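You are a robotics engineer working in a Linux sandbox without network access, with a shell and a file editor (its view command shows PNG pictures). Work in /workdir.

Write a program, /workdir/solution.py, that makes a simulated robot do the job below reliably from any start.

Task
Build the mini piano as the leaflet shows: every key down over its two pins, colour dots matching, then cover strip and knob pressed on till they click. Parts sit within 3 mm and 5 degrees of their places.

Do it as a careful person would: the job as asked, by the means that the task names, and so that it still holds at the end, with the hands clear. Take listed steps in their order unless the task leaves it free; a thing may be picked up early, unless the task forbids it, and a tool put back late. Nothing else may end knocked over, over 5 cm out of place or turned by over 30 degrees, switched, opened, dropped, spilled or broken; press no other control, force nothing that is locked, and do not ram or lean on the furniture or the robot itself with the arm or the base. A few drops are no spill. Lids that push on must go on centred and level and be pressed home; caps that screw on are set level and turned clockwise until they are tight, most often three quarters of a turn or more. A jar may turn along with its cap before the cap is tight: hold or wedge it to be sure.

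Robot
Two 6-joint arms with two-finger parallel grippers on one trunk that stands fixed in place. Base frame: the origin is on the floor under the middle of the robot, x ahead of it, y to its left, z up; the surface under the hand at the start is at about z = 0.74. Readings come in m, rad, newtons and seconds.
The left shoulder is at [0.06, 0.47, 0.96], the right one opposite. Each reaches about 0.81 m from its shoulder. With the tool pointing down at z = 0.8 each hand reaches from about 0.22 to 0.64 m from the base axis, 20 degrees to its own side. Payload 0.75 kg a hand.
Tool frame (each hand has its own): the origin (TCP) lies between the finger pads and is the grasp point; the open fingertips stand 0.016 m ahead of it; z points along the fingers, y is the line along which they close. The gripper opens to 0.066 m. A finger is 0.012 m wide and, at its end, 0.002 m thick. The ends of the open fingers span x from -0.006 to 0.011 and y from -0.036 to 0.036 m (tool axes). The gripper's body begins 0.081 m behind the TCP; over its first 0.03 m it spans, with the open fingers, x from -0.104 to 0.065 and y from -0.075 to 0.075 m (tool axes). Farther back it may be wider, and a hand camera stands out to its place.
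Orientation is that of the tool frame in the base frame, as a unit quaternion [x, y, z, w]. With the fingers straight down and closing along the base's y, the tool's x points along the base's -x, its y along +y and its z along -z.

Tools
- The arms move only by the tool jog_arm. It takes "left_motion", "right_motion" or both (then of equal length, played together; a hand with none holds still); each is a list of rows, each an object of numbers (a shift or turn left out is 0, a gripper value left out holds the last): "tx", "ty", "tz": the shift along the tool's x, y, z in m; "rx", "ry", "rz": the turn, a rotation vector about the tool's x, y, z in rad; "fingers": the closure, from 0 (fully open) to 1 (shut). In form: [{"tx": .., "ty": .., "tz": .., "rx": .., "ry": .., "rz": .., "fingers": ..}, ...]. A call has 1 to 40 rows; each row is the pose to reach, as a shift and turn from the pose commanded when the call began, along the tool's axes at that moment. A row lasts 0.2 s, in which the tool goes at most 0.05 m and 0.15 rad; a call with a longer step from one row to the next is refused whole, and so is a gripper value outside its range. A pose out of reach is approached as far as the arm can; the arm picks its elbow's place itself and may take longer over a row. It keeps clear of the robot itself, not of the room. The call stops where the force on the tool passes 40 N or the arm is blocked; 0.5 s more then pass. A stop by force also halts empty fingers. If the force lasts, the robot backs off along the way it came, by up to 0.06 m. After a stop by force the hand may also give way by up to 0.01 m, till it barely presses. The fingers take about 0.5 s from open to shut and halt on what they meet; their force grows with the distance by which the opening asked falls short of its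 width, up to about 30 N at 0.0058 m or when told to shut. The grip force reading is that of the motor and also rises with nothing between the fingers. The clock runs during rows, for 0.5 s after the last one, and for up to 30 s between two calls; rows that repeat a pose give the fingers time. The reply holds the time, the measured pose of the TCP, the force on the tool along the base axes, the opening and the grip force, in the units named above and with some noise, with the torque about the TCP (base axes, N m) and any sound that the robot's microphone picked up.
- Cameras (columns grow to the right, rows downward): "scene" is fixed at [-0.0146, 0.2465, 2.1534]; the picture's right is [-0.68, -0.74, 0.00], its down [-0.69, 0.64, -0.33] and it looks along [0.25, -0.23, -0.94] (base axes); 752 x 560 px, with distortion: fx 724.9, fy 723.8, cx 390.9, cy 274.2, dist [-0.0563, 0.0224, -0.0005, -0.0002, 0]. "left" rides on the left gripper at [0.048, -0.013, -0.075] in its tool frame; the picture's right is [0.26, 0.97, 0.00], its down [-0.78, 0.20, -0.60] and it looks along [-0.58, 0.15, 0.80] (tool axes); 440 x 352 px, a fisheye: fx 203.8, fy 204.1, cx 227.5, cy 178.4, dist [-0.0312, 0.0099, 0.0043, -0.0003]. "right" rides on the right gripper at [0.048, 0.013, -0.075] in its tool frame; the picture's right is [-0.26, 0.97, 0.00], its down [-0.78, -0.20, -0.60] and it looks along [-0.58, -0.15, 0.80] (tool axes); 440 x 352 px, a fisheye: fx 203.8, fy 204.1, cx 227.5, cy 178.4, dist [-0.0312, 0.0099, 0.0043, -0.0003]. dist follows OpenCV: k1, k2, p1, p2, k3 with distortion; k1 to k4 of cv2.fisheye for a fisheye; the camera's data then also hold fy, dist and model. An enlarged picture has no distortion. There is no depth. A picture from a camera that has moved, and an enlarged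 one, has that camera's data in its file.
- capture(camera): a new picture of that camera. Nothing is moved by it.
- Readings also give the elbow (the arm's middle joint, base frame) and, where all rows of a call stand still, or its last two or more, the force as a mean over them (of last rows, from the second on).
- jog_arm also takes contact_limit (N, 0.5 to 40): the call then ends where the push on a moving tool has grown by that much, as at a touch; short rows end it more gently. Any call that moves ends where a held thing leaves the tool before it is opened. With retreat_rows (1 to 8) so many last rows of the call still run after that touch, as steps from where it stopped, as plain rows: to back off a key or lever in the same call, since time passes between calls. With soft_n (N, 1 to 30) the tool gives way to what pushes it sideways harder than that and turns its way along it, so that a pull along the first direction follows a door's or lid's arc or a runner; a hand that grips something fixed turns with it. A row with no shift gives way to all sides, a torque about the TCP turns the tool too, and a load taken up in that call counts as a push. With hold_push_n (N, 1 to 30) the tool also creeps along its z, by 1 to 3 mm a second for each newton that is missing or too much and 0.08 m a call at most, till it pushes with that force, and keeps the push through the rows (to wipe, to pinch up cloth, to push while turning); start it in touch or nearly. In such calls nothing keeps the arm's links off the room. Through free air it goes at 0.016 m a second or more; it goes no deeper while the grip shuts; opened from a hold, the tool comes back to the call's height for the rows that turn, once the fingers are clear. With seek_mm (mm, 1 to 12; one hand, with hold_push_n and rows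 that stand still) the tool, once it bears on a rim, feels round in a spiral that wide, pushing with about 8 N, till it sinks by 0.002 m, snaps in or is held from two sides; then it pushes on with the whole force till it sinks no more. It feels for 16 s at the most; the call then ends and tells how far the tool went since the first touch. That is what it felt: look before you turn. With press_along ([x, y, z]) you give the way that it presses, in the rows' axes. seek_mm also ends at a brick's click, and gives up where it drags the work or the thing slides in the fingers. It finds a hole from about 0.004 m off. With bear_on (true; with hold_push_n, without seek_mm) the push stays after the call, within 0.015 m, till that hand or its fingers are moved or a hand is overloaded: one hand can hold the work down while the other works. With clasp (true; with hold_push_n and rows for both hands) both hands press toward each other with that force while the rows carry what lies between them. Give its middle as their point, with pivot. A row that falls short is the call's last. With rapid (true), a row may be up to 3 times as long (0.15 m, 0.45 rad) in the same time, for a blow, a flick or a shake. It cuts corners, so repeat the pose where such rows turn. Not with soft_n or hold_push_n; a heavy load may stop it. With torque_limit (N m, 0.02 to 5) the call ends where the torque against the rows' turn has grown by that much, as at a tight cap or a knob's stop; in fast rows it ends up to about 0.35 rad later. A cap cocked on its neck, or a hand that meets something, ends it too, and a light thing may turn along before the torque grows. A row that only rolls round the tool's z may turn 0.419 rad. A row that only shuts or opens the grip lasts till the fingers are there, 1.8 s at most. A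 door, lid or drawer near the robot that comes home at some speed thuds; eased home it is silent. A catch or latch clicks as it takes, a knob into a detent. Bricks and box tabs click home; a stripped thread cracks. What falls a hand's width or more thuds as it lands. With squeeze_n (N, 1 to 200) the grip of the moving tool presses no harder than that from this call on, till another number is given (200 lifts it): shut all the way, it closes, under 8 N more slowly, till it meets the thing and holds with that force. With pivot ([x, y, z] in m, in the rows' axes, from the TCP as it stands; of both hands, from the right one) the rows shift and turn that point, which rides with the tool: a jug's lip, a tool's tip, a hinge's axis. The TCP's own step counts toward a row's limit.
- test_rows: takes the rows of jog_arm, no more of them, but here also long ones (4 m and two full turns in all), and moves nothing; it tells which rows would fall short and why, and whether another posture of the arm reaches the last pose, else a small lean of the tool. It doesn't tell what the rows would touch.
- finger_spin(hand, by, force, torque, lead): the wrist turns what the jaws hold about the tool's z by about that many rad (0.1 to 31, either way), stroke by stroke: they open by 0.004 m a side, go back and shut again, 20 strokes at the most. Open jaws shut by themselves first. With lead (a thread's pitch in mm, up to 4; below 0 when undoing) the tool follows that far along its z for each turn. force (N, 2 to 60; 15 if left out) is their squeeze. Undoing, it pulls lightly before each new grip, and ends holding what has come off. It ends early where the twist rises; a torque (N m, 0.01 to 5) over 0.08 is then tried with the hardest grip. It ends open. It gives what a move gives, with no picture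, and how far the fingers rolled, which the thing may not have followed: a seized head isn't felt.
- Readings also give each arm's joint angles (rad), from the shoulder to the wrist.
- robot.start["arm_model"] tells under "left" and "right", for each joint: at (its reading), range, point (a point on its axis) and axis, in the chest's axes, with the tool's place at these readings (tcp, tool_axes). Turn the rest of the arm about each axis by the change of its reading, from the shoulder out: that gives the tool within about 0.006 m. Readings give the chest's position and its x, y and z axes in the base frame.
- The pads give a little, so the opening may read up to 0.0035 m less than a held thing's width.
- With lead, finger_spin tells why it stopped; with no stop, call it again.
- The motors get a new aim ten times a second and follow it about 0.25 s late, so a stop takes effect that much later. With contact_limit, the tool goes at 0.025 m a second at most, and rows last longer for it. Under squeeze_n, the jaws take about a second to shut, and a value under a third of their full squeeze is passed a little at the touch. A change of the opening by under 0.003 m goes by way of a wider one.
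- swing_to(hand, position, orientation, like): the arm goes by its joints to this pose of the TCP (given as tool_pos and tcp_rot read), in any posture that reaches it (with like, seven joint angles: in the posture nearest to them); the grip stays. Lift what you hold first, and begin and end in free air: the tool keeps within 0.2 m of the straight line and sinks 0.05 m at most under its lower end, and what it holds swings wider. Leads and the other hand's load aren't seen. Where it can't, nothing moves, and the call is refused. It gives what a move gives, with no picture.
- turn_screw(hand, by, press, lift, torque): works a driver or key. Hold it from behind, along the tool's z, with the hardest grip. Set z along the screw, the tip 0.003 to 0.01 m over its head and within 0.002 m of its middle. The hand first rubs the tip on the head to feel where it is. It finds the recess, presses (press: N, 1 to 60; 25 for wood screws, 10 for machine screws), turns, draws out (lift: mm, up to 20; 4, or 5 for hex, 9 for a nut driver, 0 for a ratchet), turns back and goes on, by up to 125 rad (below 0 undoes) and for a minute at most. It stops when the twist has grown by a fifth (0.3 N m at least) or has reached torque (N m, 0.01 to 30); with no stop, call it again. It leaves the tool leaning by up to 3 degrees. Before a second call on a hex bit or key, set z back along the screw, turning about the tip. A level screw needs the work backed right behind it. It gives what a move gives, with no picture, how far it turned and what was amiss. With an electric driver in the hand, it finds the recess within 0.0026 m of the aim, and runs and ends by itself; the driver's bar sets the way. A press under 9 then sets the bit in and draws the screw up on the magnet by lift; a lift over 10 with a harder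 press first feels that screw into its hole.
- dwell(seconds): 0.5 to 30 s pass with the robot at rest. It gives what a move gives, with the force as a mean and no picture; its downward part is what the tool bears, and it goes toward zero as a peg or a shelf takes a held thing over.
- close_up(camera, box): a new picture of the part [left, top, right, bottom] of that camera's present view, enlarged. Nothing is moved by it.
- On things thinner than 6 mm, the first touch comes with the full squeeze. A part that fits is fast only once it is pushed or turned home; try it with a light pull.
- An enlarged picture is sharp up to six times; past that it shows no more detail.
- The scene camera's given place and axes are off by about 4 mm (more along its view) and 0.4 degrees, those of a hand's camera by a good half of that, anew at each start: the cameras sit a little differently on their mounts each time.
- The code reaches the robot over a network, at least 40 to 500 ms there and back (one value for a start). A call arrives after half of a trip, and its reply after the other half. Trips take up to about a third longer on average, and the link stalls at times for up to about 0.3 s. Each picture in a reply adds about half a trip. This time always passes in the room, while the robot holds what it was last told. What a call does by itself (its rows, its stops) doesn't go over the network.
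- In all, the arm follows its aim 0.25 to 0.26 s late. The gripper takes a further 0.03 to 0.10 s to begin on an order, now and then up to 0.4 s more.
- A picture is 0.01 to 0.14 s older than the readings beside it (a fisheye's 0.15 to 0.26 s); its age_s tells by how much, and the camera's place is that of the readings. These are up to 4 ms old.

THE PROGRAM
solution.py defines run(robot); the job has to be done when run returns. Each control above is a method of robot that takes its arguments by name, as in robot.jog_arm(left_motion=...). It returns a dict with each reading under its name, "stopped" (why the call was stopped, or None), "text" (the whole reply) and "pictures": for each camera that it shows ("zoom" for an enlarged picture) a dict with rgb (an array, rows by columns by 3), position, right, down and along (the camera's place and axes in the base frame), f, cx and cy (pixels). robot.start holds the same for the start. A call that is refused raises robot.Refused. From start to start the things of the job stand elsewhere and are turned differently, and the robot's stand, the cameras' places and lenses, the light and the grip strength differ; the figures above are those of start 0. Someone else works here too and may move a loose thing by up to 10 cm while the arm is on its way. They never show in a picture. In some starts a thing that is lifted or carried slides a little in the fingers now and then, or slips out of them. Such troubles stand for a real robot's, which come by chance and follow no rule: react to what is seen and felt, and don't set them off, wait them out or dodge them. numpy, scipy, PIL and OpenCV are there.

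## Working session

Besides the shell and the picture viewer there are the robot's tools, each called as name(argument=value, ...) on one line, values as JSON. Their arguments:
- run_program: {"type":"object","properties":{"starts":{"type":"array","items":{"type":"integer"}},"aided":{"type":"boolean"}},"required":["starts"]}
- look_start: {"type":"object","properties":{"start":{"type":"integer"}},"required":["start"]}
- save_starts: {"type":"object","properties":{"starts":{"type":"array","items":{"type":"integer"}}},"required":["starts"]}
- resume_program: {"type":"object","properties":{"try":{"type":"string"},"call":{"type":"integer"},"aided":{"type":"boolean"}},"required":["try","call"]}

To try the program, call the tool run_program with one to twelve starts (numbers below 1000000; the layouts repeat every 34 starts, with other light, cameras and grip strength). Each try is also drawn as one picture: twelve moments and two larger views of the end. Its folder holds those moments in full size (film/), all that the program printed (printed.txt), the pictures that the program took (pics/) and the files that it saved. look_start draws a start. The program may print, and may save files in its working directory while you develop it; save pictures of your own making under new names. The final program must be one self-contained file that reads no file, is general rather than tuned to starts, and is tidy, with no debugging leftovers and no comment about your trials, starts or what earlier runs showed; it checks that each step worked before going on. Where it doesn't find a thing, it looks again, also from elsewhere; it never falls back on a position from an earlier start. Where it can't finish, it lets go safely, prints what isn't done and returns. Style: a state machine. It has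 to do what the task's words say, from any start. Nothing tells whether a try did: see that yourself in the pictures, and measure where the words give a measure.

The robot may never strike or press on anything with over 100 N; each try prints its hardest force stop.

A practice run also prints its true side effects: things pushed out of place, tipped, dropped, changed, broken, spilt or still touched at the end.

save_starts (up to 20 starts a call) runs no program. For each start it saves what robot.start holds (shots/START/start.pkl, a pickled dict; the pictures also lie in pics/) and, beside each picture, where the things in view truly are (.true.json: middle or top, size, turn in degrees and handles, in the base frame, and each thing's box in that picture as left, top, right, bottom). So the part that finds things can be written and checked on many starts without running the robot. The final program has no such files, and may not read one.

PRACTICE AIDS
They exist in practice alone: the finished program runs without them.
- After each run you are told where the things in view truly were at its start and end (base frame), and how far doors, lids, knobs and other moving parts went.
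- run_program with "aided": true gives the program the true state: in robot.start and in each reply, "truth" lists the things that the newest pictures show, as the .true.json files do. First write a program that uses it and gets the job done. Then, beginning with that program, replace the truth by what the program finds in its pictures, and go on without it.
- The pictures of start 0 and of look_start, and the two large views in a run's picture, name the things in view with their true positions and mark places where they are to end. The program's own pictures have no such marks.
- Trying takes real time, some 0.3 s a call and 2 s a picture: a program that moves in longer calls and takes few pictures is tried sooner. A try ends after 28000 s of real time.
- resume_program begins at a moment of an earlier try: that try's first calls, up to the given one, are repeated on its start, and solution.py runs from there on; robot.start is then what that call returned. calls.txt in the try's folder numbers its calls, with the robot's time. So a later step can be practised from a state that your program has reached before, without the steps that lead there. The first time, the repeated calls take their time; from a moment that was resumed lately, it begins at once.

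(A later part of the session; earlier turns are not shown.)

```bash
cd /workdir && wc -l src/*.py && ls tmp | head -100
```

```text
  103 src/10_math.py
   41 src/20_camera.py
  197 src/30_shapes.py
  112 src/35_parts.py
  146 src/40_tracker.py
   91 src/45_finder.py
  239 src/50_arm.py
   93 src/55_bench.py
  156 src/60_planner.py
  135 src/65_survey.py
   41 src/70_moves.py
  435 src/80_builder.py
 1789 total
a.png
an1.py
an10.py
an11.py
an12.py
an13.py
an14.py
an15.py
an16.py
an17.py
an2.py
an3.py
an4.py
an5.py
an6.py
an7.py
an8.py
an9.py
b.png
ba1.pkl
bk.py
body.py
body2.py
c.png
cmds.py
collect1.py
det1.py
det2.py
det3.py
fits.pkl
fm.py
knob.py
lag.pkl
lag.py
lag2.py
lag3.py
lag4.py
lag5.py
lag6.py
lag7.py
land.py
lay.py
m0.png
m1.png
m2.png
mont.py
o.txt
p1.txt
p2.txt
plan1.py
plan2.py
plan3.py
plan4.py
poses.pkl
re1.py
seg.sh
show.py
smoke
smoke.py
smoke2.py
stat.py
t1.py
t2.py
t3.py
t4.py
t5.py
t6.py
t7.py
t8.py
top.py
tr.sh
wall.py
x.py
zoom.py
```

```bash
cd /workdir && cat src/10_math.py src/20_camera.py src/30_shapes.py src/35_parts.py
```

```text
"""Builds the mini piano: black keys, white keys, cover strip, knob.

The scene camera finds the parts. The hand cameras measure them, and the frame,
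by fitting outline models. Lengths are in metres and angles in radians.
"""
from itertools import islice

import cv2
import numpy as np
from scipy.spatial import ConvexHull
from scipy.spatial.transform import Rotation

MM = 0.001
TABLE_Z = 0.74
UP = np.array([0.0, 0.0, 1.0])


# ---------------------------------------------------------------- poses

def unit(v):
    return v / (np.linalg.norm(v, axis=-1, keepdims=True) + 1e-12)


def wrap(angle):
    return (angle + np.pi) % (2 * np.pi) - np.pi


def grid(*axes):
    return np.stack(np.meshgrid(*axes, indexing='ij'), -1).reshape(-1, len(axes))


def turn_matrix(vector):
    return cv2.Rodrigues(np.array(vector, float))[0]


def turn_vector(matrix):
    skew = (matrix - matrix.T)[[2, 0, 1], [1, 2, 0]] / 2
    if np.trace(matrix) > 2.9999:
        return skew
    return cv2.Rodrigues(np.ascontiguousarray(matrix))[0].ravel()


def about(axis, angle):
    """Rotation matrices about a coordinate axis, for one angle or many."""
    angle = np.asarray(angle, float)
    i, j = (axis + 1) % 3, (axis + 2) % 3
    R = np.zeros(angle.shape + (3, 3))
    R[..., axis, axis] = 1
    R[..., i, i] = R[..., j, j] = np.cos(angle)
    R[..., j, i] = np.sin(angle)
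    R[..., i, j] = -R[..., j, i]
    return R


def pose(R, position=(0, 0, 0)):
    T = np.zeros(np.broadcast_shapes(np.shape(R)[:-2], np.shape(position)[:-1]) + (4, 4))
    T[..., :3, :3], T[..., :3, 3], T[..., 3, 3] = R, position, 1
    return T


def shift(x=0.0, y=0.0, z=0.0):
    return pose(np.eye(3), (x, y, z))


def upright(x, y, yaw, z=TABLE_Z):
    return pose(about(2, yaw), np.stack(np.broadcast_arrays(x, y, z), -1))


def hand_down(position, yaw, lean=0.0):
    """Fingers down with the camera toward `yaw`; `lean` swings the tips that way."""
    return pose(about(2, yaw) @ about(1, -lean) @ about(0, np.pi), position)


def inverse(T):
    R = np.swapaxes(T[..., :3, :3], -1, -2)
    return pose(R, -(R @ T[..., :3, 3:])[..., 0])


def apply(T, points):
    return np.asarray(points, float) @ np.swapaxes(T[..., :3, :3], -1, -2) + (
        T[:3, 3] if T.ndim == 2 else T[..., None, :3, 3])


def nudge(T, twist):
    return T @ pose(turn_matrix(twist[3:]), twist[:3])


def twist_between(A, B):
    """Shift and turn from A to B, along A's axes."""
    D = inverse(A) @ B
    return np.r_[D[:3, 3], turn_vector(D[:3, :3])]


def yaw_of(T):
    return np.arctan2(T[..., 1, 0], T[..., 0, 0])


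def tilt_of(T):
    return np.arccos(np.clip(T[2, 2], -1, 1))


class Trouble(Exception):
    """A step did not work out."""
# ---------------------------------------------------------------- pictures

class View:
    """A picture with its lens; `T` is the camera's pose as the robot gives it."""

    def __init__(self, picture):
        self.rgb = np.asarray(picture['rgb'])
        self.size = np.array(self.rgb.shape[1::-1])
        self.f = np.array([picture['f'], picture.get('fy', picture['f'])])
        self.centre = np.array([picture['cx'], picture['cy']]) - 0.5
        self.lens, self.dist = picture.get('model'), picture.get('dist')
        U, _, V = np.linalg.svd(np.c_[picture['right'], picture['down'], picture['along']])
        self.T = pose(U @ V, picture['position'])
        self.smooth = cv2.GaussianBlur(self.rgb.astype(np.float32), (0, 0), 0.7)
        blurred = cv2.GaussianBlur(self.smooth, (0, 0), 1.3)
        self.evened = blurred / (blurred.max(2, keepdims=True) / 2 + 40)

    def pixels(self, points):
        """Where points, given in the camera's axes, lie in the picture."""
        xy, z, k = points[..., :2], points[..., 2:], self.dist
        if self.lens == 'fisheye':
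            r = np.linalg.norm(xy, axis=-1, keepdims=True) + 1e-12
            angle = np.arctan2(r, z)
            return self.centre + self.f * xy / r * angle * np.polyval([*k[3::-1], 1], angle ** 2)
        xy = xy / np.maximum(z, 1e-4)
        if self.dist is not None:
            r2 = (xy ** 2).sum(-1, keepdims=True)
            p = np.array([k[3], k[2]])
            xy = xy * (np.polyval([k[4], k[1], k[0], 1], r2) + 2 * (xy @ p)[..., None]) + p * r2
        return self.centre + self.f * xy

    def shows(self, uv, margin=3):
        inside = np.all((uv > margin) & (uv < self.size - 1 - margin), -1)
        if self.lens == 'fisheye':
            inside &= np.linalg.norm(uv - self.centre, axis=-1) < 1.06 * self.f[0] - margin
        return inside


def sample(image, uv):
    uv = uv.astype(np.float32)
    return cv2.remap(image, uv[..., 0], uv[..., 1], cv2.INTER_LINEAR, borderMode=cv2.BORDER_REPLICATE)
# ---------------------------------------------------------------- outline models

EDGE = np.dtype([('point', float, 3), ('along', float, 3), ('face', float, 3), ('beyond', float, 3),
                 ('colour', float, 3), ('radius', float), ('least', float), ('noise', float),
                 ('trust', float)])
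BRIGHT = np.ones(3) / 3
RED = np.array([1.0, -0.7, -0.3])
FELT = np.array([-1.6, 2.0, -0.4])
STEEL = np.array([1.0, -0.2, 0.3])
ANY = np.zeros(3)


class Shape:
    """Edge points and convex solids of a thing. Its methods take millimetres.

    An edge runs anticlockwise round its face. It is used where that face looks at the camera,
    by a cosine of `least`, and the face beyond it does not. `colour` weighs the change of red,
    green and blue from outside to inside (ANY takes every change); `radius` rounds the edge.
    `noise` is the error, in pixels, to be expected where an edge is found.
    """

    def __init__(self, noise=0.6):
        self.edges, self.solids, self.noise = np.zeros(0, EDGE), [], noise

    def add(self, points, along, colour, face=0, beyond=0, radius=0, least=0.25):
        new = np.zeros(len(points), EDGE)
        values = points * MM, along, face, beyond, colour, radius * MM, least, self.noise, 1
        for name, value in zip(EDGE.names, values):
            new[name] = value
        self.edges = np.concatenate([self.edges, new])

    def line(self, a, b, colour, step=5, **kind):
        a, b = np.array(a, float), np.array(b, float)
        count = max(2, round(np.linalg.norm(b - a) / step))
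        self.add(a + (b - a) * (np.arange(count)[:, None] + 0.5) / count, unit(b - a), colour, **kind)

    def top(self, corners, colour, step):
        for a, b in zip(corners, np.roll(corners, -1, 0)):
            if np.linalg.norm(b - a) > 3:
                self.line(a, b, colour, step, face=UP)

    def ring(self, centre, radius, colour, count):
        R = about(2, np.arange(count) * 2 * np.pi / count)
        self.add(centre + radius * R[..., 0], R[..., 1], colour, face=UP)

    def rod(self, x, y, low, high, radius, colour, step=3):
        self.line((x, y, low), (x, y, high), colour, step, radius=radius)
        self.line((x, y, high), (x, y, low), colour, step, radius=radius)

    def solid(self, corners):
        self.solids.append(np.unique(ConvexHull(np.array(corners) * MM).equations.round(7), axis=0))

    def block(self, low, high, colour, step=5, floor=True, **kind):
        """The silhouette and solid between two level outlines."""
        faces = [high] + [[low[i - 1], low[i], high[i], high[i - 1]] for i in range(len(low))]
        normals = {}
        for face in faces + [low[::-1]] * floor:
            normal = unit(np.cross(face, np.roll(face, -1, 0)).sum(0).astype(float))
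            normals.update({(face[i - 1], face[i]): normal for i in range(len(face))})
        for (a, b), normal in normals.items():
            if (b, a) in normals:
                self.line(a, b, colour, step, face=normal, beyond=normals[b, a], **kind)
        self.solid(low + high)

    def join(self, other, T, trust=1.0):
        """A new shape: this one, and another at pose T."""
        edges = other.edges.copy()
        edges['point'] = apply(T, edges['point'])
        for name in ('along', 'face', 'beyond'):
            edges[name] = edges[name] @ T[:3, :3].T
        edges['trust'] *= trust
        both = Shape()
        both.edges = np.concatenate([self.edges, edges])
        both.solids = self.solids + other.solids_at(T)
        return both

    def solids_at(self, T):
        back = inverse(T)
        return [planes @ back for planes in self.solids]


def rectangle(x0, x1, y0, y1, z):
    return [(x0, y0, z), (x1, y0, z), (x1, y1, z), (x0, y1, z)]


def box(x0, x1, y0, y1, z0, z1):
    return rectangle(x0, x1, y0, y1, z0), rectangle(x0, x1, y0, y1, z1)


# The frame's axes: x from the key fronts to the rear pins (x = 0), y toward the knob, z from the table.
DOTS = {'red': (180, 55, 50), 'orange': (225, 128, 52), 'yellow': (225, 190, 48), 'green': (68, 140, 68),
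        'teal': (58, 152, 152), 'blue': (58, 75, 155), 'purple': (130, 65, 148), 'pink': (210, 112, 138)}
KEY_WHITE = np.array([232, 226, 212])
HUES = unit(np.array([np.subtract(rgb, np.mean(rgb)) for rgb in DOTS.values()]))
HEAD_Y = 82.25 - 23.5 * np.arange(8)
SLOT_WIDTH = np.array([70.5 / 5] * 5 + [94 / 7] * 7 + [23.5])
SLOT_Y = 94 - np.cumsum(SLOT_WIDTH) + SLOT_WIDTH / 2
WHITE_SLOTS, BLACK_SLOTS = [0, 2, 4, 5, 7, 9, 11, 12], [1, 3, 6, 8, 10]
RAIL_Z, CHEEK_Z, KEY_HEIGHT, KEY_GAP = 19.6, 46.0, 16.0, 1.2
STUDS, SHAFT = [(4, 104), (4, -104)], (-89, 119)
COVER_LIP = 9.0


def frame_shape():
    shape = Shape()
    for y, hue in zip(HEAD_Y, HUES):
        for side in (1, -1):
            x, edge = -130.8 + side * 4.5, y + side * 8
            shape.line((x, y - side * 5.5, 25.3), (x, y + side * 5.5, 25.3), hue, 3, face=UP)
            shape.line((-130.8 + side * 2.5, edge, 25.3), (-130.8 - side * 2.5, edge, 25.3), hue, 2, face=UP)
    for x in (0, -65, -103):
        for side in (1, -1):
            shape.line((x + side * 8.9, -side * 90, RAIL_Z), (x + side * 8.9, side * 90, RAIL_Z),
                       FELT, 9, face=UP, beyond=(side, 0, 0))
    for y0, y1 in ((95.8, 141.9), (-111.8, -95.8)):
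        shape.block(*box(-134.2, 21.2, y0 + 2.7, y1 - 2.7, 15, CHEEK_Z - 2.7), RED, 6, False, radius=2.7)
        shape.solid(sum(box(-136.4, 23.4, y0 + 0.5, y1 - 0.5, 0, CHEEK_Z - 0.5), []))
    for x, side in ((24, 1), (15.1, -1)):
        shape.line((x, -side * 92, 35.5), (x, side * 92, 35.5), RED, 8, face=UP, beyond=(side, 0, 0))
    shape.solid(sum(box(15.1, 24, -96, 96, 0, 35.5), []))
    shape.solid(sum(box(-135.8, -125.8, -96, 96, 0, 25.1), []))
    for y in SLOT_Y:
        shape.rod(0, y, RAIL_Z + 2, RAIL_Z + 12, 1.93, STEEL)
    for x, y in [(-65, y) for y in SLOT_Y[BLACK_SLOTS]] + [(-103, y) for y in HEAD_Y]:
        shape.rod(x, y, RAIL_Z + 1, RAIL_Z + 4, 1.93, STEEL)
    for x, y in STUDS + [SHAFT]:
        shape.rod(x, y, CHEEK_Z + 1, CHEEK_Z + 6, 2.95, -RED, 1.7)
    return shape


def head_offset(index):
    return HEAD_Y[index] - SLOT_Y[WHITE_SLOTS[index]]


def white_shape(index):
    """A white key; its origin lies under the rear hole."""
    shape, middle = Shape(0.9), head_offset(index)
    tail, head = (SLOT_WIDTH[WHITE_SLOTS[index]] - KEY_GAP) / 2, (23.5 - KEY_GAP) / 2
    corners = np.array([(-123, middle - head), (-83.1, middle - head), (-83.1, -tail), (12, -tail),
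                        (12, tail), (-83.1, tail), (-83.1, middle + head), (-123, middle + head)])
    shape.top(np.c_[corners, [KEY_HEIGHT] * 8], BRIGHT, 4)
    shape.ring((-109, middle, KEY_HEIGHT), 8, HUES[index] - BRIGHT / 2, 20)
    shape.ring((0, 0, KEY_HEIGHT), 2.55, -BRIGHT, 8)
    shape.solid(sum(box(-123, -83.1, middle - head, middle + head, 0, KEY_HEIGHT), []))
    shape.solid(sum(box(-83.1, 12, -tail, tail, 0, KEY_HEIGHT), []))
    return shape


def black_shape():
    """A black key; its origin lies under the rear hole. Its gloss may be darker or brighter than the ground."""
    shape, cap = Shape(1.8), rectangle(-77, -20.4, -4.95, 4.95, 27)
    shape.block(*box(-82, 12, -6, 6, 0, KEY_HEIGHT), ANY, 3, least=0.03)
    shape.block(rectangle(-82, -20.4, -6, 6, KEY_HEIGHT), cap, ANY, 3, False, least=0.03)
    shape.top(cap, ANY, 4)
    shape.top(rectangle(-30, 12, -6, 6, KEY_HEIGHT), ANY, 3)
    shape.ring((0, 0, KEY_HEIGHT), 2.7, -BRIGHT, 12)
    return shape


def cover_shape():
    shape = Shape(1.2)
    shape.top(rectangle(-112, 112, -21, 21, 18), ANY, 3.5)
    for side in (1, -1):
        shape.line((-90 * side, 21 * side, 0), (90 * side, 21 * side, 0), RED, 8, face=(0, side, 0))
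        shape.ring((104 * side, 0, 18), 3.3, -BRIGHT, 14)
    shape.solid(sum(box(-112, 112, -21, 21, COVER_LIP, 18), []))
    shape.solid(sum(box(-94, 94, -21, 21, 0, COVER_LIP), []))
    return shape


def knob_shape():
    shape = Shape(1.0)
    shape.ring((0, 0, 18), 7.9, BRIGHT, 32)
    shape.rod(0, 0, 2, 14, 10.8, -BRIGHT, 1.5)
    shape.solid([(10.3 * np.cos(a), 10.3 * np.sin(a), z) for a in np.arange(8) * np.pi / 4 for z in (0, 17)])
    return shape


def fingertip_shape(opening):
    """The fingertips' silhouettes, as the hand's own camera sees them."""
    shape, half = Shape(), opening / 2 / MM
    for side in (1, -1):
        for ends in (((-12, half + 1.9, -20), (-5.2, half, 0)), ((-5.2, half, 0), (5.2, half, 0)),
                     ((5.2, half + 0.8, 0), (9.2, half + 10.2, -20))):
            shape.line(*(np.array(ends) * (1, side, 1))[::-side], -BRIGHT, 1.2)
    return shape


def finger_shape(opening):
    """Solids that hold the fingers."""
    shape, half = Shape(), opening / 2 / MM
    for side in (1, -1):
        for sections in (((-5.7, 5.7, -0.2, 1.8, 0.3), (-19, 14, 2, 20, -38)),
                         ((-18, 13, 2, 20, -36), (-24, 22, 4.5, 28, -49), (-38, 25, 7, 40, -68),
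                          (-38, 25, 9, 60, -90))):
            shape.solid([(x, side * (half + y), z) for section in sections for x, y, z in rectangle(*section)])
    return shape
# ---------------------------------------------------------------- parts

GRIP = np.dtype([('tip', float, (4, 4)), ('opening', float), ('cost', float)])
FINGER_PLAY = 12.0
KEY_LEANS = [-0.42, -0.28, -0.12, 0.12, 0.28, 0.42]
WIDE_LEANS = [-0.95, -0.8, -0.68, -0.55] + KEY_LEANS + [0.55, 0.68]
SLANTS = grid([-0.42, -0.28, -0.14, 0, 0.14, 0.28, 0.42], [-0.45, -0.25, 0, 0.25, 0.45])


def place_mm(x, y, z):
    return shift(x * MM, y * MM, z * MM)


def grips_along(places, y, width, top, leans, floor=9.0, slants=((0, 0),)):
    """Grips across a part that lies along x, in millimetres, with the fingertips down to `floor`.

    A slant rolls the hand about the part's length and skews it about the upright, to reach farther.
    """
    x, yaw, lean, slant = grid(places, (0, np.pi), leans, np.arange(len(slants))).T
    roll, skew = np.array(slants, float)[slant.astype(int)].T
    opening = width + FINGER_PLAY + 12 * np.abs(skew) + 1.5 * (top - floor - 4) * np.abs(roll)
    z = floor + 5.2 * np.abs(lean) + (opening / 2 - 4) * np.abs(roll)
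    grips = np.zeros(len(x), GRIP)
    grips['tip'] = pose(about(2, skew) @ about(0, roll), np.c_[x, np.full_like(x, y), z] * MM) @ hand_down(
        (0, 0, 0), yaw, lean)
    grips['opening'] = opening * MM
    grips['cost'] = 2 * lean ** 2 + 5 * np.abs(roll) + 5 * np.abs(skew)
    return grips


class Part:
    """A loose part.

    `seat` is its place in the frame, `holes` what must meet the pins, `turns` its symmetry.
    `grips` serve to fit it, `spare_grips` only to move it on the table.
    `stages` are the heights over its seat at which it is lined up on the way down,
    and `guard` is the height under which its neighbours leave no room for the fingertips.
    """

    turns = np.eye(4)[None]
    clicks = False
    guard = 0.0

    def __init__(self, name, step, shape, seat, holes, bounds, grips, spare_grips):
        self.name, self.step, self.shape, self.seat = name, step, shape, seat
        self.holes = np.array(holes, float) * MM
        self.corners = np.array(sum(box(*bounds), [])) * MM
        self.middle = self.corners.mean(0)
        self.length, self.width, self.height = np.ptp(self.corners, axis=0)
        self.grips, self.spare_grips = grips, np.concatenate(spare_grips)
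        self.spare_grips['cost'] += 12 * np.abs(self.spare_grips['tip'][:, 0, 3] - self.middle[0])
        self.pose, self.placed, self.handlings = None, False, 0

    def distrust(self, tip):
        """Makes grips like a failed one dearer."""
        for grips in (self.grips, self.spare_grips):
            grips['cost'] += 1.5 * np.exp(-(((grips['tip'] - tip)[:, :3] / (0.4, 0.4, 0.4, 0.03)) ** 2).sum((1, 2)))


class BlackKey(Part):
    stages = np.array([27, 13, 2]) * MM

    def __init__(self, slot):
        super().__init__('black key', 0, black_shape(), place_mm(0, SLOT_Y[slot], RAIL_Z),
                         [(0, 0, 0), (-65, 0, 0)], (-82, 12, -6, 6, 0, 27),
                         grips_along([-45], 0, 12, 27, KEY_LEANS),
                         [grips_along([-74, -60, -45, -28], 0, 12, 27, WIDE_LEANS, 6, SLANTS),
                          grips_along([-10, 4], 0, 12, 16, WIDE_LEANS, 4, SLANTS)])


class WhiteKey(Part):
    stages = np.array([31, 18.5, 9]) * MM

    def __init__(self, index):
        y, head, tail = head_offset(index), 23.5 - KEY_GAP, SLOT_WIDTH[WHITE_SLOTS[index]] - KEY_GAP
        super().__init__(list(DOTS)[index] + ' key', 1 if index < 3 else 2, white_shape(index),
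                         place_mm(0, SLOT_Y[WHITE_SLOTS[index]], RAIL_Z), [(0, 0, 0), (-103, y, 0)],
                         (-123, 12, y - head / 2, y + head / 2, 0, KEY_HEIGHT),
                         grips_along([-94], y, head, 16, KEY_LEANS),
                         [grips_along([-114, -94], y, head, 16, WIDE_LEANS, 4, SLANTS),
                          grips_along([-62, -42, -20, 3], 0, tail, 16, WIDE_LEANS, 4, SLANTS)])
        self.index = index
        self.guard = (CHEEK_Z - RAIL_Z if index in (0, 7) else KEY_HEIGHT) * MM


class Cover(Part):
    stages = np.array([22, 13, 5]) * MM
    turns = pose(about(2, [0, np.pi]))
    clicks = True

    def __init__(self):
        super().__init__('cover strip', 3, cover_shape(),
                         place_mm(STUDS[0][0], 0, CHEEK_Z - COVER_LIP) @ pose(about(2, np.pi / 2)),
                         [(y, 0, COVER_LIP) for _, y in STUDS], (-112, 112, -21, 21, 0, 18),
                         grips_along([0], 0, 42, 18, [-0.3, -0.15, 0, 0.15, 0.3], 9.5),
                         [grips_along([-60, -30, 0, 30, 60], 0, 42, 18, WIDE_LEANS, 4, grid([-0.2, 0, 0.2], [0]))])


class Knob(Part):
    stages = np.array([22, 14, 6]) * MM
    turns = pose(about(2, np.arange(16) * np.pi / 8))
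    clicks = True

    def __init__(self):
        super().__init__('knob', 4, knob_shape(), place_mm(*SHAFT, CHEEK_Z), [(0, 0, 0)], (-11, 11, -11, 11, 0, 18),
                         grips_along([0], 0, 22, 18, KEY_LEANS + [0], 8),
                         [grips_along([0], 0, 22, 18, WIDE_LEANS, 5)])


def make_parts():
    """The parts in the leaflet's order."""
    return [BlackKey(slot) for slot in BLACK_SLOTS] + [WhiteKey(i) for i in range(8)] + [Cover(), Knob()]
```

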